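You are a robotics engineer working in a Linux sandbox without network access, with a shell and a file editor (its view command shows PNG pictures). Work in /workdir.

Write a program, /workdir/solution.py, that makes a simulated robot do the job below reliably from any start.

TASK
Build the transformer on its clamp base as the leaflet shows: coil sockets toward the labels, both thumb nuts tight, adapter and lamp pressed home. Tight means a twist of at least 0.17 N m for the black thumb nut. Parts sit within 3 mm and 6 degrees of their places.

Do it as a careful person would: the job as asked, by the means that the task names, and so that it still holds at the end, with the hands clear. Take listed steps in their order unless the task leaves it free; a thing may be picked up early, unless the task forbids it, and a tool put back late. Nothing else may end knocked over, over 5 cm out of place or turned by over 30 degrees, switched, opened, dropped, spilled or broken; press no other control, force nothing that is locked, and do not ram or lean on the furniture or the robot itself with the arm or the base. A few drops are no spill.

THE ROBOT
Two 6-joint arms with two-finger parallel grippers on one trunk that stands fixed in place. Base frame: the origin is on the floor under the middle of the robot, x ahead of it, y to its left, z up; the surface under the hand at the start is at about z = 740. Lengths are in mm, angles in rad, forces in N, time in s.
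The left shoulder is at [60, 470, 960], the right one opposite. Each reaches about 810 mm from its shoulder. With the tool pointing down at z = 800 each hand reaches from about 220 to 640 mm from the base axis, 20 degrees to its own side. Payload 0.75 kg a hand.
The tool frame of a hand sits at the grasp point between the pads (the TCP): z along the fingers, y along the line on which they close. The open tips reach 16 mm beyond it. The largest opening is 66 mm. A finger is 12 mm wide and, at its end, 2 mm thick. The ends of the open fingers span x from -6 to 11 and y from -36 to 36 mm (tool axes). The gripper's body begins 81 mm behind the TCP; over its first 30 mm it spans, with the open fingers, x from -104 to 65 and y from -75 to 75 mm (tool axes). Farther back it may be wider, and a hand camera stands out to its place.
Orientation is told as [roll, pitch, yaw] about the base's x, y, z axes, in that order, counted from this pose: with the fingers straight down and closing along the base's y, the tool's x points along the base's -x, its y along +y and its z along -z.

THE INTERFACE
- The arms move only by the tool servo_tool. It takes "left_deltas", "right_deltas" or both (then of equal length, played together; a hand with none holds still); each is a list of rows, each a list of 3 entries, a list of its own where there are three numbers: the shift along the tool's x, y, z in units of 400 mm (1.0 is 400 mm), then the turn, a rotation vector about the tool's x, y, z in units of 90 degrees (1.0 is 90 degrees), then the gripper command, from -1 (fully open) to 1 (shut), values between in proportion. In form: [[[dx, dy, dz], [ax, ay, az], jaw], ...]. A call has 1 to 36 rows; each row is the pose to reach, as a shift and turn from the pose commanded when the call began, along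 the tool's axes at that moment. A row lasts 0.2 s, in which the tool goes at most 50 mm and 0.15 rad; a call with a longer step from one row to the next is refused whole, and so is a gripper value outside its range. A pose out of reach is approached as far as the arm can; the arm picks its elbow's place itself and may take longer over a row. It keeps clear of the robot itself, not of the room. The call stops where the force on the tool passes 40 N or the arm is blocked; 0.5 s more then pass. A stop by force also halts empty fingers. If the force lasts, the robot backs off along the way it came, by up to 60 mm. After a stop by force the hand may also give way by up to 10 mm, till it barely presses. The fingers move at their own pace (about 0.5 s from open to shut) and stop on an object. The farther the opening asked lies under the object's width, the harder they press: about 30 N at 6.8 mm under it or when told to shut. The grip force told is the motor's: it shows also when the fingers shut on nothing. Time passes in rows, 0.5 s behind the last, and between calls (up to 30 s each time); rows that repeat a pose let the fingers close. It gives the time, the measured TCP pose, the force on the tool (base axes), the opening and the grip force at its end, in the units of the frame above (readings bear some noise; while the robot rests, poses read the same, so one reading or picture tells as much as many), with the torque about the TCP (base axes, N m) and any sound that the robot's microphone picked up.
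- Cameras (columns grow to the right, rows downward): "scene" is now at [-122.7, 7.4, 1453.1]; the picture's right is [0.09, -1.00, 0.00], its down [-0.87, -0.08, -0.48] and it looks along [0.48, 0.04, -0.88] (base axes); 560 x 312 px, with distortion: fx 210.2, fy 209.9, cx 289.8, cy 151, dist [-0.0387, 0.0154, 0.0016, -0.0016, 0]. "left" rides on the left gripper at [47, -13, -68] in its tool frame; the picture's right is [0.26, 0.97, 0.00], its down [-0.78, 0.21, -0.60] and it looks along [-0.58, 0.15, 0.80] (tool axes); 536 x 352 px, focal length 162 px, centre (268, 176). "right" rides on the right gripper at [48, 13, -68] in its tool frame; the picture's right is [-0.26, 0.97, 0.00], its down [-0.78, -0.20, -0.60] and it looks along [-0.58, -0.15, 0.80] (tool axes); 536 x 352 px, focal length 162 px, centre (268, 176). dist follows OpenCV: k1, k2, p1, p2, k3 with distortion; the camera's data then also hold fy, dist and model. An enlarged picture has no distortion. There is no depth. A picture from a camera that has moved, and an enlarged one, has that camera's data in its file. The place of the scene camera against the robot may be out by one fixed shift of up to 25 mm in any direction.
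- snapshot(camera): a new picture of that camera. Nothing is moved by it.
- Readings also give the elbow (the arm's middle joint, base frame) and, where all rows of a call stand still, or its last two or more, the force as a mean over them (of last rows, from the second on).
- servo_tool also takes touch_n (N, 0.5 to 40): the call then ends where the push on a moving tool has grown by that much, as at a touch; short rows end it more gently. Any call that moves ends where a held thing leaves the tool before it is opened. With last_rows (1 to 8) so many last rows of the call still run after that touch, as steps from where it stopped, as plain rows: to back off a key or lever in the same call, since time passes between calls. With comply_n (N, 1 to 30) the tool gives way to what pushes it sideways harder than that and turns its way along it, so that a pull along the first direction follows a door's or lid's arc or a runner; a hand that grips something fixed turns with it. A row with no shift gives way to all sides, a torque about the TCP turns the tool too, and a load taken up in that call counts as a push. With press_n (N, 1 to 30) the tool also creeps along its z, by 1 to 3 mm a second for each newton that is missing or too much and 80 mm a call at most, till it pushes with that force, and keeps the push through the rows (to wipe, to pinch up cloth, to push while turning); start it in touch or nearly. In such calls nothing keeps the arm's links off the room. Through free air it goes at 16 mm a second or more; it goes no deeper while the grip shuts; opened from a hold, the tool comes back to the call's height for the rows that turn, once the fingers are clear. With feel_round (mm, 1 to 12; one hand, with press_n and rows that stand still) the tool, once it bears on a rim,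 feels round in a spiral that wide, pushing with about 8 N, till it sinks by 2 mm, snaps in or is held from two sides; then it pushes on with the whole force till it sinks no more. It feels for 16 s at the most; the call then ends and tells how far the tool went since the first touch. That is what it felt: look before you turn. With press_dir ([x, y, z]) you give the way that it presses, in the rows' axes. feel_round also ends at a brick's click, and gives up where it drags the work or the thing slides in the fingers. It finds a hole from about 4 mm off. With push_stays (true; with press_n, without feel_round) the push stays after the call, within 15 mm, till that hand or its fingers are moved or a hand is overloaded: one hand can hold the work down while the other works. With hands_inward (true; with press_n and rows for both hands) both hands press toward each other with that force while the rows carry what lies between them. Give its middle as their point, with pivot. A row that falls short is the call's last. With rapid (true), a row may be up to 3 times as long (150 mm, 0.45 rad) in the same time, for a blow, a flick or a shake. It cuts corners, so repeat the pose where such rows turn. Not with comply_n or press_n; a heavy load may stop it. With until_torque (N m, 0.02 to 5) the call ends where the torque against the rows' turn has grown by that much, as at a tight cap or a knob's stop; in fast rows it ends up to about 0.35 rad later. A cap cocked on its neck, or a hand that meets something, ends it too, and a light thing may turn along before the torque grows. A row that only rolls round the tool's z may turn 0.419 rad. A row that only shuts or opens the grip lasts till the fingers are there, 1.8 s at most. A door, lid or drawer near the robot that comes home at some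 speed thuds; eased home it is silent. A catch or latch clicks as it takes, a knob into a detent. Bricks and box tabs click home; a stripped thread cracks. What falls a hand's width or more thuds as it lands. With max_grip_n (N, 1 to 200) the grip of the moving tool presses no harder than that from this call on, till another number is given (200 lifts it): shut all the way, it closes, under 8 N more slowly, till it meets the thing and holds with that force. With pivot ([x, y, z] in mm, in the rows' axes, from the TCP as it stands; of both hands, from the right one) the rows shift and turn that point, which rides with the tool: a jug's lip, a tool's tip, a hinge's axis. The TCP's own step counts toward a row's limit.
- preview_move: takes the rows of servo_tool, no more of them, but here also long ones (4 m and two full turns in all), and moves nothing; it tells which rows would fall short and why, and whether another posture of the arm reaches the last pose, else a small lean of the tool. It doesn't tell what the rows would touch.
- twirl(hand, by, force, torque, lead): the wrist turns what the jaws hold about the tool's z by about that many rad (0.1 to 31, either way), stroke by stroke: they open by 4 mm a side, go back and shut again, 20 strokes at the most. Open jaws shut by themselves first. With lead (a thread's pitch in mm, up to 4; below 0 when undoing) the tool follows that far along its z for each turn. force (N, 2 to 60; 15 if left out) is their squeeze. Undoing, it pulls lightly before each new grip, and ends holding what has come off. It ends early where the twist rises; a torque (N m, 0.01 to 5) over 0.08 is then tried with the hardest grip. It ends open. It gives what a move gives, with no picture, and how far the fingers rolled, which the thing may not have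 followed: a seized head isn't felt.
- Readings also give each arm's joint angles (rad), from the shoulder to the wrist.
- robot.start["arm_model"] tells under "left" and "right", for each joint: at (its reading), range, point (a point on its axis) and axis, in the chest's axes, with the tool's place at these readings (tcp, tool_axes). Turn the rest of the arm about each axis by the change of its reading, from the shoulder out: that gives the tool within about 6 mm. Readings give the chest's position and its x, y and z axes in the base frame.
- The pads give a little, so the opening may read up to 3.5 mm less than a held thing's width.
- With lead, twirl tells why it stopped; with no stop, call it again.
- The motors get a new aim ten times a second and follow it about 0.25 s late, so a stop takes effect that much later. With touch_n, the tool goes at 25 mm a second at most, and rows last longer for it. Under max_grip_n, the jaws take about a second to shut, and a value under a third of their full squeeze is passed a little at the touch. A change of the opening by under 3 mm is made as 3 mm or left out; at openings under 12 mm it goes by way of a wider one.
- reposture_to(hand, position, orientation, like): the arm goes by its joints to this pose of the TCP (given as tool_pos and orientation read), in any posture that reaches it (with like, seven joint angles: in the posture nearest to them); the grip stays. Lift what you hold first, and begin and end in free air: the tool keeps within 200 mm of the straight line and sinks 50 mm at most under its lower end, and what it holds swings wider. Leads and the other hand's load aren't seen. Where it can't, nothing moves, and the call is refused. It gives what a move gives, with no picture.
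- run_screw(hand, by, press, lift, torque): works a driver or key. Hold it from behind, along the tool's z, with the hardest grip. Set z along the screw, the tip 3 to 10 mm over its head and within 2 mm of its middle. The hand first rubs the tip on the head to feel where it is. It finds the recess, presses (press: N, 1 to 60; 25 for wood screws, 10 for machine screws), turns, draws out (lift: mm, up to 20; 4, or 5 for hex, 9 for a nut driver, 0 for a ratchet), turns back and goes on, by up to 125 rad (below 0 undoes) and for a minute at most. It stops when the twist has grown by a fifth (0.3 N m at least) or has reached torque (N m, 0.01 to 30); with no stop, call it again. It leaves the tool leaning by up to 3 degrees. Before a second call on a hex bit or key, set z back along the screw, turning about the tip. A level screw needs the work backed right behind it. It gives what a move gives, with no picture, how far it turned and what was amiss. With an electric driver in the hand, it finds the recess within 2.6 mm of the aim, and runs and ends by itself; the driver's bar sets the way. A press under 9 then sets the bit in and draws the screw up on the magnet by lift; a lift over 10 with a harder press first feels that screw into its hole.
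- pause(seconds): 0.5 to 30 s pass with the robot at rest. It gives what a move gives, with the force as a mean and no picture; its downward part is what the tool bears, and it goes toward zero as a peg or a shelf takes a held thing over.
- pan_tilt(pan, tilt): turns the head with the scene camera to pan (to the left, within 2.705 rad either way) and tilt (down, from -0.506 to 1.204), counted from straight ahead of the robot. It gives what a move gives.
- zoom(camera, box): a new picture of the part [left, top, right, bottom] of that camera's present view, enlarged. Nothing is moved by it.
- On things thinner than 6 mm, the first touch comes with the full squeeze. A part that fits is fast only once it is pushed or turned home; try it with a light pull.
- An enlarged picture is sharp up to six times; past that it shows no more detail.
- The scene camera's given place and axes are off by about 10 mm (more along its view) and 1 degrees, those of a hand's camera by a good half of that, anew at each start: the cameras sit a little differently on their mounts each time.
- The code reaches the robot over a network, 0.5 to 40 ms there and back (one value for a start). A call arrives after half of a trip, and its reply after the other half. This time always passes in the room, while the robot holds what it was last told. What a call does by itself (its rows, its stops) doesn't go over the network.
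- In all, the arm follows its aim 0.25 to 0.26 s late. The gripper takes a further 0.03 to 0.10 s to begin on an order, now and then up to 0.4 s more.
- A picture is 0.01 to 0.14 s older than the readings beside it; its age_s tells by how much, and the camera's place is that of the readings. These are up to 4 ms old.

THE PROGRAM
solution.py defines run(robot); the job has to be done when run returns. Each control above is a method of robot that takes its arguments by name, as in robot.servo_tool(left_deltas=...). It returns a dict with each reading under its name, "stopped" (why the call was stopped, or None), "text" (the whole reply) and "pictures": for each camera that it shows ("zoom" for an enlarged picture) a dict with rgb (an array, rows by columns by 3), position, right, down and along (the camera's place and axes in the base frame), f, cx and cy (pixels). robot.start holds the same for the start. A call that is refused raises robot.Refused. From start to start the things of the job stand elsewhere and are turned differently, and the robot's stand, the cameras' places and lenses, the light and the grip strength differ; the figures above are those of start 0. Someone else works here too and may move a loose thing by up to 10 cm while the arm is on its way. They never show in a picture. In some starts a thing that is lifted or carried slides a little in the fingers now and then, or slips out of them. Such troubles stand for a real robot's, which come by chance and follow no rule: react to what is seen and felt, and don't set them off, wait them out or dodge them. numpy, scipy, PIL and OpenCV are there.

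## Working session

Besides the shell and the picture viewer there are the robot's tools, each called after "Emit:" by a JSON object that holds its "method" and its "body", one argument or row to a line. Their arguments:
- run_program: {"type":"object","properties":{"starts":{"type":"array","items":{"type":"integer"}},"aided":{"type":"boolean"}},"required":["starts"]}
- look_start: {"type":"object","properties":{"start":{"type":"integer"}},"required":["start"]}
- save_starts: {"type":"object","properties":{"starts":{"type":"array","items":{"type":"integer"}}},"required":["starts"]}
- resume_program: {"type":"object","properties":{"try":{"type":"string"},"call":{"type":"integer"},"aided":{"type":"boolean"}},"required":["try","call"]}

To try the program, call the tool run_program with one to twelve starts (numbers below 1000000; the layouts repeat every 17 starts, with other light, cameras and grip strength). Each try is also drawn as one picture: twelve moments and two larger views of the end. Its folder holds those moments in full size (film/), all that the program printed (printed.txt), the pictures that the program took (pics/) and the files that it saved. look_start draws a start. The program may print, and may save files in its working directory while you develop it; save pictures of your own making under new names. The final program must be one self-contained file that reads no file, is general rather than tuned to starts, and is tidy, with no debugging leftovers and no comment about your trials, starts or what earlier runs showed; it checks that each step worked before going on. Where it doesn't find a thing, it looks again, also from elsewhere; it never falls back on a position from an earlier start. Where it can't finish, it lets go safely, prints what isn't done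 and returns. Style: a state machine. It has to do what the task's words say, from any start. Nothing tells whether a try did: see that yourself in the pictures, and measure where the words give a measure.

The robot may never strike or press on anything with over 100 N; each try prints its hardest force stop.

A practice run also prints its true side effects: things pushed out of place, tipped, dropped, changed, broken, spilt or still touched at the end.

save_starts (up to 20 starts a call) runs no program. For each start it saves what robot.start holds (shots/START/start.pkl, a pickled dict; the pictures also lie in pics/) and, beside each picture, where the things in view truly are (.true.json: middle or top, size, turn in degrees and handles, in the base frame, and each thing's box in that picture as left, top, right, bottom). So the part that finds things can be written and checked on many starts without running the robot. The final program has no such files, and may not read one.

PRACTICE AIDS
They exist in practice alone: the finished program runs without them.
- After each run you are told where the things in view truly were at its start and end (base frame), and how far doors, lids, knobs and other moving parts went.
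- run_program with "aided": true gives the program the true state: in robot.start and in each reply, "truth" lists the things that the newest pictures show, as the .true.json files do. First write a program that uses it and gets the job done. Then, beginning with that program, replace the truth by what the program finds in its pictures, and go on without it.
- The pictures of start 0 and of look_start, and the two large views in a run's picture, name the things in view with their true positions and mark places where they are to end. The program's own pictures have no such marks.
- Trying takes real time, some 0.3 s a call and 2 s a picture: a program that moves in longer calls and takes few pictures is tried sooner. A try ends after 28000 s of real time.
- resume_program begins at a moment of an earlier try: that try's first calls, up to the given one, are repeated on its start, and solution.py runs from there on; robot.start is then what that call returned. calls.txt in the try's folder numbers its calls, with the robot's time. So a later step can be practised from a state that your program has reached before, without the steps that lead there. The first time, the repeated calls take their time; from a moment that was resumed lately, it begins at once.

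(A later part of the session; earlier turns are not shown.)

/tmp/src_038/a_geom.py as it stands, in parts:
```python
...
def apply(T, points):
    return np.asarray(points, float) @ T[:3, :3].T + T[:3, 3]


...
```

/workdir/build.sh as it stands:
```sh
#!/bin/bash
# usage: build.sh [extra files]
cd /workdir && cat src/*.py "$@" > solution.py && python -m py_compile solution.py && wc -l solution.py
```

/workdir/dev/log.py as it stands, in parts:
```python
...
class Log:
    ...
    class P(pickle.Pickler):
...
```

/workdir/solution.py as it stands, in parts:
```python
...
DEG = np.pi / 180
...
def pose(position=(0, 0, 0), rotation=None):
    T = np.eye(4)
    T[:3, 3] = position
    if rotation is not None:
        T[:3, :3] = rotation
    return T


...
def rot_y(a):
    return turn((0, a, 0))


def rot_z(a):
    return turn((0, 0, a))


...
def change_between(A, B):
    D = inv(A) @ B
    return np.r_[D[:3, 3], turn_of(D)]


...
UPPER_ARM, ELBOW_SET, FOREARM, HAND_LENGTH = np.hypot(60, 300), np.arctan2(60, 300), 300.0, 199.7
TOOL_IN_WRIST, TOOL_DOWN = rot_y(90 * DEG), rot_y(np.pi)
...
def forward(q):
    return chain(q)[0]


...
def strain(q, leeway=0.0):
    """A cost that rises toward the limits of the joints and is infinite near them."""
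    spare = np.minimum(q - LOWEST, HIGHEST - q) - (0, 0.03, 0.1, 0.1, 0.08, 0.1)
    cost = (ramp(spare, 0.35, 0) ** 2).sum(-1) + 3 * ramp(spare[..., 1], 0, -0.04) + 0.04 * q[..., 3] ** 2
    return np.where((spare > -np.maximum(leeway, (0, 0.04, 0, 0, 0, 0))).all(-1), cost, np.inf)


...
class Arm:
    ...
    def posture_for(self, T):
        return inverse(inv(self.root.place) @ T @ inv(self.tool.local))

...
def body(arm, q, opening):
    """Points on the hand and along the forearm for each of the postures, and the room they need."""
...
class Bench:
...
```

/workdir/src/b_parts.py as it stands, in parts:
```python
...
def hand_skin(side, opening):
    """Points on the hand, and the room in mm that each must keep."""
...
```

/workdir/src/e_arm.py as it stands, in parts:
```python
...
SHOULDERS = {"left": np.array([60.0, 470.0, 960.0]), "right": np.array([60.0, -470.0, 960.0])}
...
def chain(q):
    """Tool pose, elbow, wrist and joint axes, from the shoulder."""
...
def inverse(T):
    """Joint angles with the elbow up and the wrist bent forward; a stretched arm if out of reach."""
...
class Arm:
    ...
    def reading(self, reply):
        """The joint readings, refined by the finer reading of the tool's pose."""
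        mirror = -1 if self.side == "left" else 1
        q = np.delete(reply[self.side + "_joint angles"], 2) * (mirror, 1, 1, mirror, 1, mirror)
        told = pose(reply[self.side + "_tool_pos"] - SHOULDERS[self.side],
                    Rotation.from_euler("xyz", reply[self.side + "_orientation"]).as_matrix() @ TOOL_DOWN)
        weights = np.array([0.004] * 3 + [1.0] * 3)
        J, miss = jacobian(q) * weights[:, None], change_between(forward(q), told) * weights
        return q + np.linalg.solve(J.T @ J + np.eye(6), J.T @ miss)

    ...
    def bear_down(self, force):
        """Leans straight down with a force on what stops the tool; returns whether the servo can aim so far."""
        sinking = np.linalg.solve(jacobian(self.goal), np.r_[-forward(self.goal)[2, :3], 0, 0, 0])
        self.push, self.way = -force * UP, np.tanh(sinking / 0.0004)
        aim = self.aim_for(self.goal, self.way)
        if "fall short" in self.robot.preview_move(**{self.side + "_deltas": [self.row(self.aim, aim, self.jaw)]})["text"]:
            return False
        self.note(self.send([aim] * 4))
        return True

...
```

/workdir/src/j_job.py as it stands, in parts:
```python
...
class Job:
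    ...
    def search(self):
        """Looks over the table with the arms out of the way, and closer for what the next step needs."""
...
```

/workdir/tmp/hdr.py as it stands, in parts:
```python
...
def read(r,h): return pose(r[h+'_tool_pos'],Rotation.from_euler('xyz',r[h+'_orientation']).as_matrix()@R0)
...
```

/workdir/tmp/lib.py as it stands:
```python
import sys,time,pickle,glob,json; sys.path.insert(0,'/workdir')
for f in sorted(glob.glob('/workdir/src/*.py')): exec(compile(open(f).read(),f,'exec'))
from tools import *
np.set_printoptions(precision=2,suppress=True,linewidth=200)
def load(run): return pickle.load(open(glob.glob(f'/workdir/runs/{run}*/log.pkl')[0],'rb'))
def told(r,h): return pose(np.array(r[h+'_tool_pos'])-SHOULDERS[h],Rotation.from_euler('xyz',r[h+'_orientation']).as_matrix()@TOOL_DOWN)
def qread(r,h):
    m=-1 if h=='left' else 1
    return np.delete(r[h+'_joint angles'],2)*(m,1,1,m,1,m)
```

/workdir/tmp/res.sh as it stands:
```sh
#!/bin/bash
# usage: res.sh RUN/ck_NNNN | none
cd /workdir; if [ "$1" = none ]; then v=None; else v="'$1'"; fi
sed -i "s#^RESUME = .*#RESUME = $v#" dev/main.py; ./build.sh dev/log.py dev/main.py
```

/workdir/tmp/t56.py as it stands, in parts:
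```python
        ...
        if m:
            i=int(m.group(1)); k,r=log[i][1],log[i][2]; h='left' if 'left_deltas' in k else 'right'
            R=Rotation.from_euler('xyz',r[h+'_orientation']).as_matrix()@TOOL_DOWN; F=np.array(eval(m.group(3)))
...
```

```bash
cd /workdir; sed -n 28,325p src/j_job.py
```

```text
    def twin(self):
        """Of the turns that leave the part the same, the one that brings it nearest to its seat."""
        return max(self.part.kind.twins, key=lambda R: np.trace(self.goal[:3, :3].T @ self.part.place[:3, :3] @ R))

    def offset(self):
        """How the part is off its seat, along the seat's axes."""
        off = change_between(self.goal, self.part.place @ pose(rotation=self.twin()))
        off[5] *= self.part.kind is not NUT
        return off

    def near(self):
        off = self.offset()
        return norm(off[:2]) < 10 and norm(off[3:]) < 12 * DEG and -8 < off[2] < self.depth + 3

    def entered(self):
        if self.fast or self.turned > 2 * np.pi:
            return self.near()
        off = self.offset()
        return (norm(off[:2]) < self.slack[0] and abs(off[5]) < self.slack[1] * DEG and norm(off[3:5]) < 6 * DEG
                and -5 < off[2] < max(self.depth - 3, 2))

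    def confirm(self):
        """Takes in that the part is in its guide, and notes whether that completes the step."""
        self.part.flip(self.twin())
        height = self.offset()[2]
        self.done = height < (3.5 if self.fast else 0.8 if self.stop else 2) and (self.fast or self.part.kind is not NUT)
        if self.done or self.stop:
            (shift, yaw), tilt = self.play, 1 if self.stop else 0.15
            self.part.tie(self.seat, spread((shift, shift, 0.2 if self.done else 6), (tilt, tilt, yaw)))

    def lose(self):
        self.part.hang_on(None)
        self.fast, self.done = False, False

    def covers(self, other):
        return self.built and None not in (self.layer, other.layer) and self.layer > other.layer

    def awkwardness(self, T):
        """A cost for tool poses at the seat: what is screwed or pressed is best held and seen from above."""
        lean = np.arccos(np.clip(-T[:, 2, 2], -1, 1))
        return (lean ** 2 + 2.5 * ramp(T[:, 2, 0], -0.6, -1)) * bool(self.stop)


def leaflet_steps(things):
    _, _, base, red, blue, bar, core, yoke, lamp, adapter, *nuts = things
    return [Step(core, base, (0, 0, POCKET_FLOOR + 35), 19, (0.5, 0.5), (4, 4), layer=0),
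            Step(blue, core, (-LEG_X, 0, 7), 50, (0.5, 2), (4, 7), layer=1),
            Step(red, core, (LEG_X, 0, 7), 50, (0.5, 2), (4, 7), layer=1),
            Step(yoke, core, (0, 0, 45), 0, (3, 5), (1.7, 3), layer=2),
            Step(bar, base, (0, 0, 109), 24, (0.6, 0.4), (4, 2.5), layer=3, lean=-1),  # leaning on it would shift the yoke
            Step(nuts[0], base, (-POST_X, 0, 121.5), 14, (0.3, 60), (4, 1), stop=5.5),
            Step(nuts[1], base, (POST_X, 0, 121.5), 14, (0.3, 60), (4, 1), stop=5.5),
            Step(adapter, blue, (0, SOCKET_Y, 11.5), 15, (0.5, 1), (4, 7), stop=6),
            Step(lamp, red, (0, SOCKET_Y, 11.5), 15, (0.5, 1), (4, 7), stop=6)]


# ---------------------------------------------------------------------------
# The job: a state machine. Each state is a method that returns the next one.
# ---------------------------------------------------------------------------

class Job:
    MAX_TRIES = 40  # grasps and setbacks for one step
    HEAD_POSES = ((0.0, 0.85), (0.15, 0.8), (-0.15, 0.9))
    NUT_OPENING = 42.0  # mm
    LIGHT_GRIP, FULL_GRIP = 10, 200  # N
    SNUG, TIGHT = 0.18, 0.36  # N m as read, with up to 0.1 of the wrist's own friction
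    THREAD = 38.0  # rad that a nut turns before it bears on the bar
    PUSHES = (10, 16, 22, 28, 34)  # N
    HOME = 0.7  # mm over its seat, under which a module is past its catch
    FEELERS = np.array([(0, 0, 0), (0, 0, 0), (0, 1.4, 0), (0, -1.4, 0), (1.4, 0, 0), (-1.4, 0, 0)])  # mm beside a guide

    def __init__(self, robot):
        self.bench = Bench(robot)
        self.steps = leaflet_steps(self.bench.things)
        self.step, self.arm, self.transfer = self.steps[0], self.bench.arms[0], None
        self.calibrated, self.mishaps, self.aside = False, 0, np.zeros(3)

    @property
    def part(self):
        return self.step.part

    @property
    def camera(self):
        return self.bench.eyes[self.arm]

    def after_setback(self, state, trouble):
        print(f"{self.part.name}: {trouble}")
        self.step.tries += 1
        self.mishaps += 1
        if state == self.finish:
            return self.report
        if state == self.give_up:
            return self.finish
        return self.recover if self.step.tries <= self.MAX_TRIES else self.give_up

    # Looking and deciding

    def start(self):
        for arm in self.bench.arms:
            arm.take_over()
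        return self.search

    def search(self):
        """Looks over the table with the arms out of the way, and closer for what the next step needs."""
        bench = self.bench
        for arm in bench.arms:
            bench.park(arm)
        if not bench.board.known:
            bench.aim_head(*self.HEAD_POSES[self.step.tries % len(self.HEAD_POSES)])
        bench.survey()
        if not bench.board.known:
            raise Setback("the board is not in sight")
        if bench.base.known and not self.calibrated:
            for arm in bench.arms[::-1]:
                bench.calibrate(arm)
            self.calibrated = True
        self.pick_step()
        for thing in (bench.base, self.part):
            if not thing.known and not bench.hunt(thing):
                bench.decoys.clear()
                raise Setback(f"the {thing.name} is not in sight")
        return self.check

    def check(self):
        """Looks from close by whether the part put on last sits in its place, and the loose yoke in its own."""
        bench = self.bench
        clamped = any(step.turned for step in self.steps)
        verdicts = {step: [] for step in self.steps
                    if step.built and (not step.done or step.part.kind is YOKE and not clamped)}
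        for step in verdicts:
            step.part.doubt(spread(1.2, 1.2))
        looks = 0
        for arm, yaw in itertools.product(sorted(bench.arms, key=lambda arm: arm is not self.arm), (25, 65, -10)):
            unsure = [step for step, said in verdicts.items() if "in" not in said and len(said) < 2]
            if not unsure or looks == 4:
                break
            parts = [step.part for step in unsure]
            if bench.view_from(arm, np.mean([part.middle for part in parts], 0), 180, yaw, leans=(30, 45, 15, 0)):
                looks += 1
                seen = bench.measure_assembly(bench.eyes[arm], [bench.base] + parts)
                if seen[bench.base] == 0:
                    raise Setback("the base is not where it was")
                say('  check', *[f'{s.part.name} {seen[s.part] and round(seen[s.part], 2)} {dq(s.offset())}' for s in unsure], truth_off(self))  #dev
                for step in unsure:
                    if seen[step.part] == 0:
                        verdicts[step].append("gone")
                    elif (seen[step.part] or 0) > 0.38:
                        verdicts[step].append("in" if step.entered() else "off")
        for step, said in verdicts.items():
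            if "in" in said or not said and step.entered():
                step.confirm()
            elif len(said) > 1 or not step.done:
                step.lose()
                step.misplaced = step.part.known = "off" in said
        return self.choose

    def pick_step(self):
        """Takes up the first step that is not done; a post gets the nearest nut that is free."""
        self.step = step = next((step for step in self.steps if not step.done), self.step)
        if step.part.kind is NUT and not step.built:
            rival = next(other for other in self.steps if other.part.kind is NUT and other is not step)
            distances = [norm(nut.middle - step.goal[:3, 3]) if nut.known else np.inf for nut in (step.part, rival.part)]
            if distances[1] < distances[0] and not rival.built:
                step.part, rival.part = rival.part, step.part

    def choose(self):
        """Decides what to do next, and with which hand and grasp."""
        bench = self.bench
        self.pick_step()
        step = self.step
        if step.done:
            return self.finish
        step.tries += 1
        if step.tries > self.MAX_TRIES:
            return self.give_up
        if not (self.part.known and bench.base.known and self.calibrated):
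            return self.search
        if not step.built and not step.misplaced and step.near():
            self.part.hang_on(step.holder)
            return self.check
        if self.part.kind is NUT and step.built:
            return self.run_down
        bench.lay_on_ground(self.part)
        in_the_way = [other for other in self.steps if other.covers(step)]
        self.step = in_the_way[-1] if in_the_way else step
        space = Space(bench.others(self.part))
        self.transfer = not in_the_way and plan_transfer(space, bench.arms, step) or plan_removal(space, bench.arms, self.part)
        if not self.transfer:
            return self.inspect
        self.arm, self.mishaps = self.transfer.arm, 0
        say(self.part.name, self.arm.side, 'at', pq(self.part.place), 'grasp', pq(self.transfer.grasp), 'rest', self.transfer.rest is not None and pq(self.transfer.rest))  #dev
        return self.approach

    def inspect(self):
        """Takes a close look at a part that seems to lie where no hand can take it."""
        bench, point = self.bench, self.part.middle
        self.step.lose()
        for arm in sorted(bench.arms, key=lambda arm: norm(arm.root.place[:3, 3] - point)):
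            if bench.view_from(arm, point, 200, (30, 75, -10)[self.step.tries % 3]):
                self.find_nearby(arm)
                return self.choose
        self.part.known = False
        raise Setback("it is out of reach")

    def find_nearby(self, arm, seen=0.0):
        """Searches around the place where the part was expected and so much of its outline was seen."""
        bench, part, point = self.bench, self.part, self.part.middle
        favourites = [(part.place, spread(1, 2))] if seen else []
        part.known = bench.locate_near(arm, part, point, part.shape.radius + 40, favourites) or seen > 0.45
        if not part.known:
            bench.decoys.append((part.kind, point))
            raise Setback("it is not where it was")

    # Picking up

    def approach(self):
        """Hovers over the part and makes sure that it lies as planned."""
        bench, arm, part = self.bench, self.arm, self.part
        bench.make_room_for(arm)
        space, planned = Space(bench.others()), part.place
        at_part = arm.posture_for(planned @ self.transfer.grasp)
        for height in (55, 75, 100, 130, 165):
            hover = raised(at_part, height)
            points, room = body(arm, hover[None], FULL_OPENING)
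            if not space.cramped(points, room + 6).any():
                break
        arm.travel(plan_path(space, arm, hover))
        arm.set_jaw(FULL_OPENING)
        part.doubt(spread((2, 2, 0.3), (1, 1, 3), planned))
        bench.lay_on_ground(part)
        seen = bench.measure(self.camera, [part])[0] or 0
        if seen < (0.42 if part.seen_closely else 0.65):
            self.step.lose()
            self.find_nearby(arm, seen)
        moved = change_between(planned, part.place)
        return self.grasp if norm(moved[:3]) < 3 and norm(moved[3:]) < 5 * DEG else self.choose

    def grasp(self):
        bench, arm, part, transfer = self.bench, self.arm, self.part, self.transfer
        arm.set_jaw(transfer.opening)
        bench.go(arm, shifted(part.place @ transfer.grasp, 35 * UP))
        bench.see_fingers(arm)
        for height in (16, 0, 0):
            if bench.measure(self.camera, [part], least=0.2)[0] == 0:
                arm.grudges.append(part.place @ transfer.grasp)
                raise Setback("it is not where it was")
            target = shifted(part.place @ transfer.grasp, height * UP)
            say('  off', dq(change_between(target, arm.place)))  #dev
            if norm(change_between(target, arm.place)[:3]) > 2:
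                arm.slide(target, 7, free=height > 0, dwell=1)
        if norm(change_between(target, arm.place)[:3]) > 9:
            arm.grudges.append(target)
            raise Setback("the hand does not get to it")
        arm.set_jaw(0, max_grip_n=self.FULL_GRIP)
        say('  width', arm.opening, transfer.width, arm.reply[arm.side + '_finger_force'])  #dev
        if not transfer.width - 4.5 < arm.opening < transfer.span + 2:
            arm.grudges.append(arm.place)
            raise Setback("it is not between the fingers")
        plugged = self.step.built and self.step.stop
        self.step.lose()
        self.step.misplaced, self.step.turned, self.aside, arm.sounds = False, 0.0, np.zeros(3), ""
        held = inv(arm.place) @ part.place
        skew = np.cross(held[:3, :3] @ transfer.axis, Y_AXIS)
        squared = ramp(arm.opening + 1.5, transfer.span, transfer.width) if transfer.span > transfer.width + 2 else 1
        centre = apply(held, transfer.point)
        part.put(arm.tool, pose(centre * (1, 0, 1), turn(squared * skew)) @ pose(-centre) @ held, spread(0, norm(skew) / DEG / 3))
        arm.load, part.seen_closely = part, True
        part.doubt(sliding(part, 1.8, 4))
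        if plugged:
            part.flip(self.step.twin())
            return self.press
        bench.rise(arm)
        self.see_load()
        say('  in hand', dq(change_between(transfer.grasp, inv(part.local))))  #dev
        return self.carry

    def holds_part(self):
        return self.arm.load is not None and self.arm.opening > self.transfer.width - 4.5

    def see_load(self, around=None):
        """Measures how the part sits in the fingers, and in the same picture the assembly around a thing."""
        bench, part = self.bench, self.part
        if not self.holds_part():
            raise Setback("it has slipped from the fingers")
        part.doubt(sliding(part, 0.6, 0.8))
        if around:
            seen = bench.measure_assembly(self.camera, [part, around], [part])
        else:
            seen = {part: bench.measure(self.camera, [part])[0]}
        if seen[part] is not None and seen[part] < 0.4:
            part.doubt(sliding(part, 6, 15))
            if bench.measure(self.camera, [part])[0] == 0:
                raise Setback("it has slid in the fingers")
        return seen

    def holds_firmly(self):
        """Whether the pads still cover enough of a part that is to be turned or pressed."""
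        off = apply(self.part.local, self.transfer.point) - apply(inv(self.transfer.grasp), self.transfer.point)
```

```bash
cd /workdir; ls exp; cat tmp/t47.py; python tmp/t47.py 040_start56 378 392 left 2>&1 | cut -c1-330; cat dev/main.py | head -80
```

```text
base.py
body.py
e1.py
e10.py
e11.py
e12.py
e2.py
e3.py
e4.py
e5.py
e6.py
e7.py
e8.py
kin.py
exec(open('/workdir/tmp/lib2.py').read())
import sys
run,a,b=sys.argv[1],int(sys.argv[2]),int(sys.argv[3]); h=sys.argv[4]
log=load(run)
for i in range(a,b+1):
    n,k,r,_=log[i]
    if n=='zoom': continue
    rows=k.get(h+'_deltas')
    t=[(tuple(int(c) for c in x['centre']),int(x['yaw'])) for x in r.get('truth') or [] if x['name']=='black thumb nut']
    print(i,n,'%.1f'%r['clock'],rows and (len(rows),np.round(np.array(rows[-1][0])*400,1),np.round(np.array(rows[-1][1])*1.571,2),round(rows[-1][2],2)),{x:v for x,v in k.items() if 'deltas' not in x and x!='tag'},r.get(h+'_tool_pos'),r.get(h+'_gripper_width'),r.get(h+'_finger_force'),r.get(h+'_ft_force'),r.get('stopped'),t)
Traceback (most recent call last):
  File "/workdir/tmp/t47.py", line 6, in <module>
    n,k,r,_=log[i]
            ~~~^^^
IndexError: list index out of range
RESUME = '038_start56/ck_0351'
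MAX_CALLS = 560
TRUE_NAMES = {'core': 'horseshoe core', 'yoke': 'iron yoke', 'bar': 'clamp bar', 'blue coil': 'blue coil', 'red coil': 'red coil', 'thumb nut': 'black thumb nut', 'adapter': 'coax adapter', 'lamp': 'white lamp module'}
def truth_off(job):
    """true offset of the part's middle from its seat, in the base's axes"""
    try:
        b = RB.truth['clamp base'][0]; B = pose(np.r_[b['centre'][:2], 749], rot_z(b['yaw'] * DEG))
        seat = job.step.seat; h = job.step.holder
        for s in job.steps[::-1]:
            if s.part is h: seat = s.seat @ seat; h = s.holder
        want = apply(seat, job.part.shape.middle)
        t = min(RB.truth[TRUE_NAMES[job.part.name]], key=lambda t: norm(apply(inv(B), t['centre']) - want))
        return f"T{(apply(inv(B), t['centre']) - want).round(0)} y{t['yaw'] - b['yaw']:.0f} t{t['tilt']}"
    except Exception as e:
        return ''
def run(robot):
    rb = begin(robot)
    try:
        if RESUME:
            job = restore(glob.glob('/workdir/runs/' + RESUME + '*')[0]); state = getattr(job, job.state)
        else:
            job = Job(rb); state = job.start
        while state and rb.calls < MAX_CALLS:
            job.state = state.__name__; say('==', job.state, f'({time.time() - rb.t0:.0f})')
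            if job.state in ('choose', 'align', 'search', 'run_down', 'tighten', 'press'): checkpoint(job, job.state)
            try:
                state = state()
            except (Setback, robot.Refused) as e:
                say('SETBACK', job.part.name, e); state = job.after_setback(state, e)
    except Exception:
        say('CRASH', traceback.format_exc()); raise
    finally:
        rb.save()
```

```bash
cd /workdir; cat src/b_parts.py | sed -n 120,190p; grep -l "robot's body" runs/*/printed.txt runs/*/calls.txt 2>/dev/null | head
```

```text
def make_nut():
    solids = [lathe(0, 0, [(-3.5, 12.3), (7.5, 12.3)], "iron", 24), lathe(0, 0, [(-7.5, 7), (-3.5, 7)], "iron", 12)]
    marks = [(circle(0, 0, 7.5 * face, 3.35, 16), face * UP, "steel", "iron") for face in SIDES]
    twins = [rot_z(k * 30 * DEG) for k in range(12)]
    grips = [((0, 0, z), twin[:, 0], 24.4, cost) for twin in twins[:6] for z, cost in ((2, 0), (-0.5, 1.2))]
    by_the_faces = [((0, 0, 0), Z_AXIS, 15, 0.5)]
    return Kind(Shape(solids, marks, step=1), ["iron"], [LEVEL, rot_x(np.pi), rot_x(90 * DEG)], twins, grips, by_the_faces, weight=0.1)


BOARD, LEAFLET, BASE = make_board(), make_leaflet(), make_base()
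CORE, YOKE, BAR, NUT = make_core(), make_yoke(), make_bar(), make_nut()
BLUE_COIL, RED_COIL, ADAPTER, LAMP = make_coil("blue"), make_coil("red"), make_adapter(), make_lamp()
HOLDER_SLOTS = [pose((x, 90, 31)) for x in (209, 261)]
STORAGE = {BAR: [pose((-195, 87, 15))], ADAPTER: HOLDER_SLOTS, LAMP: HOLDER_SLOTS}  # on the board


# ---------------------------------------------------------------------------
# The hand, in tool axes
# ---------------------------------------------------------------------------

FULL_OPENING = 66.0
FINGERTIP = np.array([3.2, 0.0, 16.4])
# Cross-sections of a finger: z, half width inside, half width outside, inner y, outer y.
FINGER_SECTIONS = np.array([(16.4, 4.95, 4.95, 0.33, 1.65), (-48, 27.9, 18.4, 6.4, 29.4), (-78, 26, 24, 6.4, 30)])


def finger_section(z, side, opening):
    inner, outer, near, far = (np.interp(-z, -FINGER_SECTIONS[:, 0], column) for column in FINGER_SECTIONS.T[1:])
    return np.array([(FINGERTIP[0] + x, side * (opening / 2 + y), z)
                     for x, y in ((-inner, near), (inner, near), (outer, far), (-outer, far))])


@functools.lru_cache(32)
def fingers(opening):
    """The fingers as the hand's camera sees them."""
    solids = []
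    for side in SIDES:
        tip, slim, wide, root = (finger_section(z, side, opening) for z in (16.4, -20, -48, -78))
        knuckle = [(3 + 26 * np.cos(a), side * (opening / 2 + y), -54 + 26 * np.sin(a))
                   for a in np.arange(12) * 30 * DEG for y in (7, 30)]
        solids += [Solid(np.vstack([tip, slim]), "finger"), Solid(np.vstack([slim, wide])),
                   Solid(np.vstack([root, knuckle]))]
    return Shape(solids, step=0.8)


HAND_BODY = Shape([box((-17, 31), (-76, 76), (-101, -77)), box((-41, 35), (-35, 35), (-220, -101)),
                   box((-116, -41), (-21, 21), (-141, -99)), box((31, 64), (-26, 26), (-101, -66))])
LIMB = Shape([box((-35, 35), (-35, 35), (-30, 330))])


def box_skin(x, y, z, step=12.5):
    """Points on the faces of a box, but for the face toward the wrist."""
    grid = np.array(list(itertools.product(*(np.linspace(a, b, int(np.ceil((b - a) / step)) + 1) for a, b in (x, y, z)))))
    return grid[np.isin(grid[:, 0], x) | np.isin(grid[:, 1], y) | (grid[:, 2] == z[1])]


@functools.lru_cache(64)
def hand_skin(side, opening):
    """Points on the hand, and the room in mm that each must keep."""
    parts = []
    for z in (16.4, 13, 9, 4, -2, -8, -15, -22, -30, -39, -48, -58, -68):
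        for finger in SIDES:
            ring = finger_section(z, finger, opening)
            if z < 0:
                ring = np.vstack([ring, (ring + np.roll(ring, 1, 0))[1:] / 2])
            parts.append((ring, 1 if z > 0 else 3))
    camera_y = (-26, -6) if side == "left" else (6, 26)
    parts += [(box_skin((-17, 31), (-76, 76), (-101, -77)), 6), (box_skin((-41, 11), (-22, 22), (-136, -102), 17), 6),
              (box_skin((-116, -41), (-21, 21), (-141, -99), 14), 6), (box_skin((42, 64), camera_y, (-96, -72)), 6)]
    return np.vstack([p for p, _ in parts]), np.concatenate([np.full(len(p), room) for p, room in parts])
runs/037_start0/printed.txt
```

```bash
cd /workdir; cat > tmp/t60.py <<'E'
exec(open('/workdir/tmp/lib2.py').read())
import sys,glob,os
for run in sorted(glob.glob('/workdir/runs/0[34]*')):
    run=os.path.basename(run)
    try: log=load(run)
    except Exception as e: continue
    last=None
    for i,(n,k,r,_) in enumerate(log):
        t=r.get('text','') if isinstance(r,dict) else str(r)
        if 'out of reach' in t or 'fall short' in t:
            j=t.find('out of reach'); j=j if j>=0 else t.find('fall short')
            h='left' if 'left_deltas' in k else 'right'
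            s=t[max(j-40,0):j+200].replace('\n',' ')
            if last is not None and i-last<6: last=i; continue
            last=i
            print(run,i,n,h,r.get(h+'_joint angles'),r.get(h+'_tool_pos'),s[:230])
E
python tmp/t60.py 2>&1 | cut -c1-420; cat exp/body.py | head -40
```

```text
033_start5 692 servo_tool left [1.107, 0.375, 0.0, 2.093, -1.175, 0.63, -1.073] [344.4, 145.0, 828.6] elbow: [134.0, 322.0, 1217.0] left hand out of reach, approached as far as the arm can: row 1 (row 1: the arm would meet the robot's body; short by 3.0 mm and 0.0 rad) right_tool_pos: [298.4, -465.3, 1077.6] right_orientation: [0.
033_start5 856 servo_tool right [1.272, 0.995, 0.0, 0.867, -0.681, 1.138, -1.651] [348.6, 80.8, 828.3] bow: [144.0, -198.8, 1074.0] right hand out of reach, approached as far as the arm can: row 1 (row 1: the arm would meet the robot's body; short by 10.0 mm and 0.017 rad) right joints allow a turn about the tool's z of: [0.0, 0.0]
033_start8 939 servo_tool left [1.278, 0.913, 0.0, 1.56, -1.745, 1.265, 2.508] [390.5, 23.7, 834.0] elbow: [139.0, 207.9, 1096.0] left hand out of reach, approached as far as the arm can: row 1 (row 1: the arm would meet the robot's body; short by 15.0 mm and 0.035 rad) right_tool_pos: [294.3, -464.8, 1080.6] right_orientation: 
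036_start54 69 servo_tool right [1.3, 0.906, 0.0, 1.51, -1.14, 1.485, -0.682] [346.5, -112.5, 805.9] bow: [133.1, -207.0, 1098.1] right hand out of reach, approached as far as the arm can: row 8 (row 8: the arm would meet the robot's body; short by 4.0 mm and 0.07 rad) right joints allow a turn about the tool's z of: [3.665, -2.2
036_start56 721 servo_tool left [1.103, 0.374, 0.0, 2.087, -1.168, 0.634, -1.101] [345.9, 144.9, 830.2] elbow: [134.0, 323.0, 1218.0] left hand out of reach, approached as far as the arm can: row 1 (row 1: the arm would meet the robot's body; short by 8.0 mm and 0.017 rad) right_tool_pos: [298.7, -465.8, 1077.0] right_orientation: [
036_start56 1081 servo_tool left [1.204, 0.517, 0.0, 1.834, -1.077, 0.766, -1.154] [341.6, 75.4, 832.3] elbow: [132.0, 282.9, 1191.1] left hand out of reach, approached as far as the arm can: row 1 (row 1: the arm would meet the robot's body; short by 7.0 mm and 0.017 rad) right_tool_pos: [298.3, -466.1, 1077.3] right_orientation: [
039_start56 494 preview_move left None None left hand would fall short: row 1 (row 1: the arm would meet the robot's body; short by 6.0 mm and 0.017 rad; no clear posture reaches the last pose from here; it does with the tool turned by [-0.14, 0.192, -0.105] r
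039_start56 595 preview_move left None None left hand would fall short: row 1 (row 1: the arm would meet the robot's body; short by 5.0 mm and 0.017 rad; no clear posture reaches the last pose from here; it does with the tool turned by [-0.157, 0.192, -0.105] 
040_start56 33 servo_tool left [1.344, 0.834, 0.0, 1.592, -1.504, 0.759, -2.154] [317.0, -32.1, 775.5] elbow: [118.9, 215.2, 1117.2] left hand out of reach, approached as far as the arm can: row 3 (row 3: the arm would meet the robot's body; short by 3.0 mm and 0.0 rad) right_tool_pos: [296.8, -465.5, 1082.2] right_orientation: [0.
040_start56 44 servo_tool left [1.381, 0.801, 0.0, 1.588, -1.419, 0.794, -2.22] [301.0, -34.9, 789.4] elbow: [109.0, 218.0, 1125.8] left hand out of reach, approached as far as the arm can: row 4 (row 4: the arm would meet the robot's body; short by 6.0 mm and 0.0 rad) right_tool_pos: [296.8, -465.5, 1082.2] right_orientation: [0.
import pickle,re
def run(robot):
    bench=Bench(robot); rnd=np.random.default_rng(1); out=[]
    for arm in bench.arms:
        n=0
        while n<70:
            lean=rnd.uniform(0,85)*DEG if rnd.random()<.8 else 0
            R=rot_z(rnd.uniform(-70,70)*DEG)@rot_y(-lean)@TOOL_DOWN@rot_z(rnd.choice([0,np.pi,np.pi,rnd.uniform(-3,3)]))
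            y,z=rnd.uniform(-300,300),rnd.uniform(765,900)
            Ts=[pose((x,y,z),R) for x in np.linspace(460,150,32)]
            q=arm.posture_for(np.array(Ts)); ok=np.isfinite(strain(q))
            pts,room=body(arm,q,40)
            if not ok[:16].all() or pts[0,:,2].min()<745: continue
            n+=1
            o=pose(SHOULDERS[arm.side])@forward(arm.joints.read)
            via=[pose(SHOULDERS[arm.side])@forward(arm.joints.read+(q[0]-arm.joints.read)*k) for k in (.25,.5,.75)]
            rows=[]
            for T in via+Ts:
                s=change_between(o,T); rows.append([list(s[:3]/400),list(s[3:]/(90*DEG)),-0.2])
            try: t=robot.preview_move(**{arm.side+'_deltas':rows})['text']
            except robot.Refused as e: t='REFUSED '+str(e)
            out.append((arm.side,Ts,ok,t))
    pickle.dump(out,open('body.pkl','wb'))
    for o in out[:3]: print(o[3][:500])
```

```bash
cd /workdir; cat > tmp/t61.py <<'E'
exec(open('/workdir/tmp/lib2.py').read())
C=[('left',[1.107, 0.375, 0.0, 2.093, -1.175, 0.63, -1.073]),('right',[1.272, 0.995, 0.0, 0.867, -0.681, 1.138, -1.651]),('left',[1.278, 0.913, 0.0, 1.56, -1.745, 1.265, 2.508]),('right',[1.3, 0.906, 0.0, 1.51, -1.14, 1.485, -0.682]),('left',[1.204, 0.517, 0.0, 1.834, -1.077, 0.766, -1.154]),('left',[1.344, 0.834, 0.0, 1.592, -1.504, 0.759, -2.154]),('left',[1.381, 0.801, 0.0, 1.588, -1.419, 0.794, -2.22])]
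for s,j in C:
    m=-1 if s=='left' else 1
    q=np.delete(j,2)*(m,1,1,m,1,m)
    T,e,w,_=chain(q); S=SHOULDERS[s]
    sk,room=hand_skin(s,40); P=apply(T,sk)+S
    k=P[:,0].argmin()
    print(s,(T[:3,3]+S).round(),'elbow',(e+S).round(),'wrist',(w+S).round(),'z',T[:3,2].round(2),'x',T[:3,0].round(2),'min x hand',P[k].round(),sk[k].round())
E
python tmp/t61.py; ls runs/*/body.pkl; ls runs | tail -3
```

```text
left [344. 145. 828.] elbow [ 134.  322. 1217.] wrist [218. 154. 983.] z [ 0.63 -0.05 -0.77] x [0.77 0.01 0.63] min x hand [165. 130. 865.] [-116.   21. -141.]
right [349.  81. 828.] elbow [ 144. -198. 1073.] wrist [228.  76. 987.] z [ 0.6   0.02 -0.8 ] x [0.8  0.02 0.61] min x hand [171.  96. 870.] [-116.  -21. -141.]
left [391.  23. 834.] elbow [ 139.  208. 1096.] wrist [193.  30. 861.] z [ 0.99 -0.03 -0.13] x [-0.13 -0.03 -0.99] min x hand [254.   5. 842.] [  11.  -22. -136.]
right [ 347. -112.  805.] elbow [ 133. -207. 1098.] wrist [186. -15. 873.] z [ 0.8  -0.49 -0.34] x [ 0.28 -0.19  0.94] min x hand [190. -40. 744.] [-116.   21. -141.]
left [342.  75. 832.] elbow [ 132.  283. 1191.] wrist [208.  84. 980.] z [ 0.67 -0.04 -0.74] x [ 0.74 -0.    0.67] min x hand [161.  61. 859.] [-116.   21. -141.]
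left [317. -33. 775.] elbow [ 119.  214. 1117.] wrist [163.  22. 891.] z [ 0.77 -0.28 -0.58] x [-0.13 -0.95  0.28] min x hand [187. -45. 784.] [  31.   76. -101.]
left [301. -36. 790.] elbow [ 109.  217. 1126.] wrist [147.  16. 907.] z [ 0.77 -0.26 -0.59] x [-0.12 -0.96  0.27] min x hand [171. -50. 799.] [  31.   76. -101.]
runs/037_start0/body.pkl
038_start63
039_start56
040_start56
```

```bash
cd /workdir; cat > exp/body2.py <<'E'
import pickle,re
def run(robot):
    bench=Bench(robot); rnd=np.random.default_rng(2); out=[]
    for arm in bench.arms:
        n=0
        while n<110:
            lean=rnd.uniform(25,80)*DEG
            R=rot_z(rnd.uniform(-50,50)*DEG)@rot_y(-lean)@TOOL_DOWN@rot_z(rnd.choice([np.pi,rnd.uniform(-3,3),rnd.uniform(-3,3)]))
            y,z=rnd.uniform(-250,250),rnd.uniform(870,1050)
            Ts=[pose(np.array((x,y,z))+HAND_LENGTH*R[:,2],R) for x in np.linspace(260,12,32)]
            q=arm.posture_for(np.array(Ts)); ok=np.isfinite(strain(q))
            pts,room=body(arm,q,40)
            if not ok[:22].all() or pts[0,:,2].min()<745 or np.abs(np.diff(q,axis=0)).max()>0.5: continue
            n+=1
            o=pose(SHOULDERS[arm.side])@forward(arm.joints.read)
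            via=[pose(SHOULDERS[arm.side])@forward(arm.joints.read+(q[0]-arm.joints.read)*k) for k in (.25,.5,.75)]
            rows=[]
            for T in via+Ts:
                s=change_between(o,T); rows.append([list(s[:3]/400),list(s[3:]/(90*DEG)),-0.2])
            try: t=robot.preview_move(**{arm.side+'_deltas':rows})['text']
            except robot.Refused as e: t='REFUSED '+str(e)
            out.append((arm.side,Ts,ok,t))
    pickle.dump(out,open('body.pkl','wb'))
    for o in out[:3]: print(o[3][:300])
E
cat src/[a-i]*.py exp/body2.py | grep -v '#dev$' > solution.py
```

```text
(no output)
```

Emit:
{"method": "run_program", "body": {
  "starts": [0]
}}

```text
start 0: the program ran to its end; ended at 5 s after 220 calls; force stops 0; side effects: none; picture: runs/041_start0/film.png
truly, at the start (base frame, mm): horseshoe core middle [450.0, 265.0, 784.0], turned -90.0 degrees; iron yoke middle [334.0, 255.0, 759.0], turned 29.0 degrees; clamp bar middle [522.0, 265.0, 764.0], turned -90.0 degrees; blue coil middle [432.0, -180.0, 771.0], turned -90.0 degrees; red coil middle [437.0, -98.0, 771.0], turned 81.0 degrees; black thumb nut middle [324.0, -232.0, 756.0], turned 83.0 degrees; black thumb nut middle [345.0, -170.0, 756.0], turned 90.0 degrees; coax adapter middle [478.0, -247.0, 755.0], turned -67.0 degrees; white lamp module middle [302.0, -26.0, 757.0], turned 141.0 degrees; clamp base middle [445.0, 70.0, 813.0], turned -90.0 degrees; transformer kit board middle [435.0, 70.0, 754.0], turned -90.0 degrees; transformer leaflet middle [729.0, 134.0, 873.0], turned -87.0 degrees
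truly, at the end (base frame, mm): horseshoe core middle [450.0, 265.0, 784.0], turned -90.0 degrees; iron yoke middle [334.0, 255.0, 759.0], turned 29.0 degrees; clamp bar middle [522.0, 265.0, 764.0], turned -90.0 degrees; blue coil middle [432.0, -180.0, 771.0], turned -90.0 degrees; red coil middle [437.0, -98.0, 771.0], turned 81.0 degrees; black thumb nut middle [324.0, -232.0, 756.0], turned 83.0 degrees; black thumb nut middle [345.0, -170.0, 756.0], turned 90.0 degrees; coax adapter middle [478.0, -247.0, 755.0], turned -67.0 degrees; white lamp module middle [302.0, -26.0, 757.0], turned 141.0 degrees; clamp base middle [445.0, 70.0, 813.0], turned -90.0 degrees; transformer kit board middle [435.0, 70.0, 754.0], turned -90.0 degrees; transformer leaflet middle [729.0, 134.0, 873.0], turned -87.0 degrees
left hand would fall short: row 18, 19, 20, 21, 22, 23, 24, 25, 26, 27, 28, 29, 30, 31, 32, 33, 34, 35 (row 18: the arm would meet the robot's body; short by 10.0 mm and 0.0 rad; no clear posture reaches the last pose from here)
left hand would fall short: row 4, 5, 6, 7, 8, 9, 10, 11, 12, 13, 14, 15, 16, 17, 18, 19, 20, 21, 22, 23, 24, 25, 26, 27, 28, 29, 30, 31, 32, 33, 34, 35 (row 4: joint 6 at its end (1 is at the shoulder); short by 11.0 mm and 1.187 rad; another posture of the arm reaches the last pose)
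every row is in reach
```

```bash
cd /workdir; tmp/res.sh none >/dev/null; cat > tmp/t62.py <<'E'
exec(open('/workdir/tmp/lib2.py').read())
import re
rows=[]
for f in ('/workdir/runs/041_start0/body.pkl','/workdir/runs/037_start0/body.pkl'):
  for side,Ts,ok,t in pickle.load(open(f,'rb')):
    m=re.search(r'\(row (\d+): (.*?); short by ([\d.]+) mm',t)
    if not m:
        k=31; kind='free'; short=0
    else:
        k=int(m.group(1))-4; kind=m.group(2); short=float(m.group(3))
        if 'body' not in kind or k<1: continue
    T=Ts[k].copy(); T[0,3]+=short
    T[:3,3]-=SHOULDERS[side]
    q=inverse(T); _,e,w,_=chain(q); S=SHOULDERS[side]
    sk,room=hand_skin(side,40); P=apply(T,sk)+S
    # distance of the hand from the platform
    d=np.hypot(np.maximum(P[:,0]-165,0),np.maximum(P[:,2]-830,0))
    rows.append((kind=='free',*(w+S),*(e+S),d.min(),P[:,0].min(),P[P[:,0].argmin(),1],P[P[:,0].argmin(),2],side=='left'))
rows=np.array(rows); np.set_printoptions(linewidth=200,suppress=True)
hit=rows[rows[:,0]==0]
print(len(hit),(rows[:,0]==1).sum())
sel=hit[hit[:,7]>22]
print(sel[np.argsort(sel[:,3])][:,1:].round().astype(int))
E
python tmp/t62.py
```

```text
153 111
[[ 148 -151  870  123 -242 1154   45  208 -133  843    0]
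 [ 174  250  872  162  273 1171   29  194  360  818    1]
 [ 153  118  878  121  239 1151   45  200  163  859    1]
 [ 167   49  883  124  221 1125   40  204   15  837    1]
 [ 153  -85  886  117 -233 1145   29  194 -156  791    0]
 [ 231  169  981  141  328 1219   24  126  115  922    1]
 [ 229  240  998  127  379 1244   23  156  266  899    1]
 [ 188  370 1029   41  485 1265   33  131  434  930    1]]
```

```bash
cd /workdir; cat >> tmp/t62.py <<'E'
print('hits by wrist z, with hand distance 10..22'); sel=hit[(hit[:,7]<=22)&(hit[:,7]>8)]
print(sel[np.argsort(sel[:,3])][:,1:].round().astype(int))
print(np.histogram(hit[:,7],[0,1,3,6,9,12,15,18,22,30,60]))
free=rows[rows[:,0]==1]
print('free'); sel=free[(free[:,1]<170)]; print(sel[np.argsort(sel[:,3])][:25,1:].round().astype(int))
print('free with low hand'); print(np.sort(free[:,7]).round()[:20])
E
python tmp/t62.py | tail -n +10
```

```text
hits by wrist z, with hand distance 10..22
[[ 167  103  878  128  235 1144    9  174   23  777    1]
 [ 146  -66  881  112 -224 1134   19  184 -166  811    0]
 [ 197  -88  897  142 -243 1148    9  174 -194  834    0]
 [ 165  -60  905  120 -234 1145    8  152   67  873    0]
 [ 235 -102  953  151 -279 1181    9  171 -147  855    0]
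 [ 178  275  965  120  371 1243   10  169  268  844    1]
 [ 226  196  973  140  337 1224   15  157  200  869    1]
 [ 227 -194  977  139 -338 1225   15  159 -152  876    0]
 [ 231 -213  978  140 -349 1229   20  163 -225  874    0]
 [ 202 -147  978  128 -315 1215   12   86 -167  919    0]
 [ 191 -100  978  124 -291 1200    8  122  -54  876    0]
 [ 119   79  978   89  281 1198   12  129  144  868    1]
 [  75  152  981   67  323 1228   17   40   83  875    1]
 [ 198  134  983  125  312 1214   12  152  142  864    1]
 [ 152   24  983  105  253 1171   10  134   -3  859    1]
 [ 146  113  984  100  302 1213    9  143  143  860    1]
 [ 240 -284  985  136 -391 1246   21  158 -287  886    0]
 [ 207 -278  986  120 -392 1250   16   90 -281  926    0]
 [ 233   99  986  142  293 1196   19  158  132  888    1]
 [ 148 -194  989   98 -351 1240    8  131 -183  869    0]
 [ 165 -211  991  104 -362 1243   10  130 -198  872    0]
 [ 180   38  992  117  264 1179   12  137   32  875    1]
 [ 141   22  992   99  256 1175   16   73   -3  882    1]
 [ 160  -80  992  107 -288 1202   17  130 -129  880    0]
 [ 148   18  992  103 -234 1149   15  125   57  875    0]
 [  90   20  993   74  256 1178   15   78  -51  883    1]
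 [ 145  418  993   37  484 1265   13  127  407  863    1]
 [ 133   60  994   94  278 1196   15  116  133  894    1]
 [ 234 -106  995  141 -302 1202   21  154  -87  896    0]
 [ 179   48  995  116  271 1186   13  120   -6  896    1]
 [ 149  137 1000   99  326 1227   14  113  207  899    1]
 [  87   54 1002   73 -217 1131   14   83   -8  890    0]
 [ 188  144 1003  115  330 1226   16  129   95  900    1]
 [ 114 -152 1003   82 -339 1235   11  113 -126  884    0]
 [ 195 -145 1006  117 -332 1227   20  134 -196  909    0]
 [ 188   45 1006  119  274 1187   15  131   95  903    1]
 [ 229  100 1006  136  304 1206   22  152  111  907    1]
 [ 209 -148 1011  122 -336 1228   19   95 -118  953    0]
 [ 223  274 1012  111  409 1255   22  149  363  949    1]
 [ 216  -84 1013  129 -299 1204   20  123  -15  951    0]
 [ 103  183 1013   75  368 1248   15   93  170  886    1]
 [ 188 -137 1014  113 -333 1228   19   92  -92  936    0]
 [ 152  -19 1014  102 -263 1181   17  111  -68  903    0]
 [  95 -216 1016   70 -394 1256   19   81 -263  898    0]
 [ 203 -204 1019  111 -375 1246   18   87 -184  960    0]
 [ 187 -117 1020  113 -324 1224   10   70 -135  961    0]
 [ 191 -150 1020  111 -344 1234   12   74 -160  961    0]
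 [ 196 -271 1024   92 -423 1261   16   78 -265  965    0]
 [ 176  128 1027  106  336 1231   19  114  180  930    1]
 [ 216  233 1033  105  401 1255   20  135  221  934    1]
 [ 207  138 1035  116  344 1233   18  111   70  976    1]
 [ 203  144 1035  113  348 1236   19  131  171  935    1]
 [ 213  -88 1037  123 -313 1215   19  132 -102  939    0]
 [ 112 -192 1038   74 -395 1256   18   75  -98  954    0]
 [ 190 -331 1040   55 -475 1266   19  118 -306  936    0]
 [ 197  173 1046  104  375 1248   15  139  232  948    1]]
(array([48, 13, 11, 21, 11, 10, 12, 19,  4,  4]), array([ 0,  1,  3,  6,  9, 12, 15, 18, 22, 30, 60]))
free
[[  12 -192  937   31 -304 1215    5   32 -309  888    0]
 [ -34 -194  944    7 -312 1217    6   19 -220  909    0]
 [   9   12  946   34 -220 1135    7   21  -97  879    0]
 [  12  -42  951   35  208 1116   24   68  -29  915    1]
 [  12   63  952   36 -198 1098   37   23  185  912    0]
 [ -23  -17  960   18  223 1135   17   20  -52  920    1]
 [  12 -218  961   35 -338 1235   33   68 -191  933    0]
 [  12  -98  963   36 -281 1199   11   57 -120  917    0]
 [  21 -195  970   41 -335 1234   12   24 -295  889    0]
 [  12   73  972   36  273 1193   16  -23  -44  921    1]
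 [  12  -13  973   36  230 1148   13   31   58  875    1]
 [  12   70  976   36 -200 1103    0   12   49  846    0]
 [  12  -65  978   37 -273 1193   36  -27   46  920    0]
 [  12 -110  980   37 -298 1212   12   48  -80  860    0]
 [  21   63  980   41  273 1193    0    4   76  850    1]
 [  12  220  981   39  360 1245   46   55  103 1024    1]
 [  12   35  982   36 -221 1137   56   62    1  951    0]
 [  12   50  985   36 -214 1125   11   40   80  863    0]
 [  -4 -218  987   33 -364 1246   14   36 -245  938    0]
 [  36   80  988   49  287 1205   23   26  177  905    1]
 [  12 -151  989   39 -328 1230   43   55 -116  949    0]
 [  12  215  989   40  366 1247   59   26  104 1059    1]
 [  12  118  989   38  309 1219   21   19  150  862    1]
 [  12  -67  990   37 -281 1199   43   55  -33  950    0]
 [  12 -112  992   38 -307 1218   12   -2  -95  862    0]]
free with low hand
[ 0.  0.  5.  6.  6.  7.  8. 10. 11. 11. 12. 12. 12. 12. 12. 13. 13. 14. 14. 14.]
```

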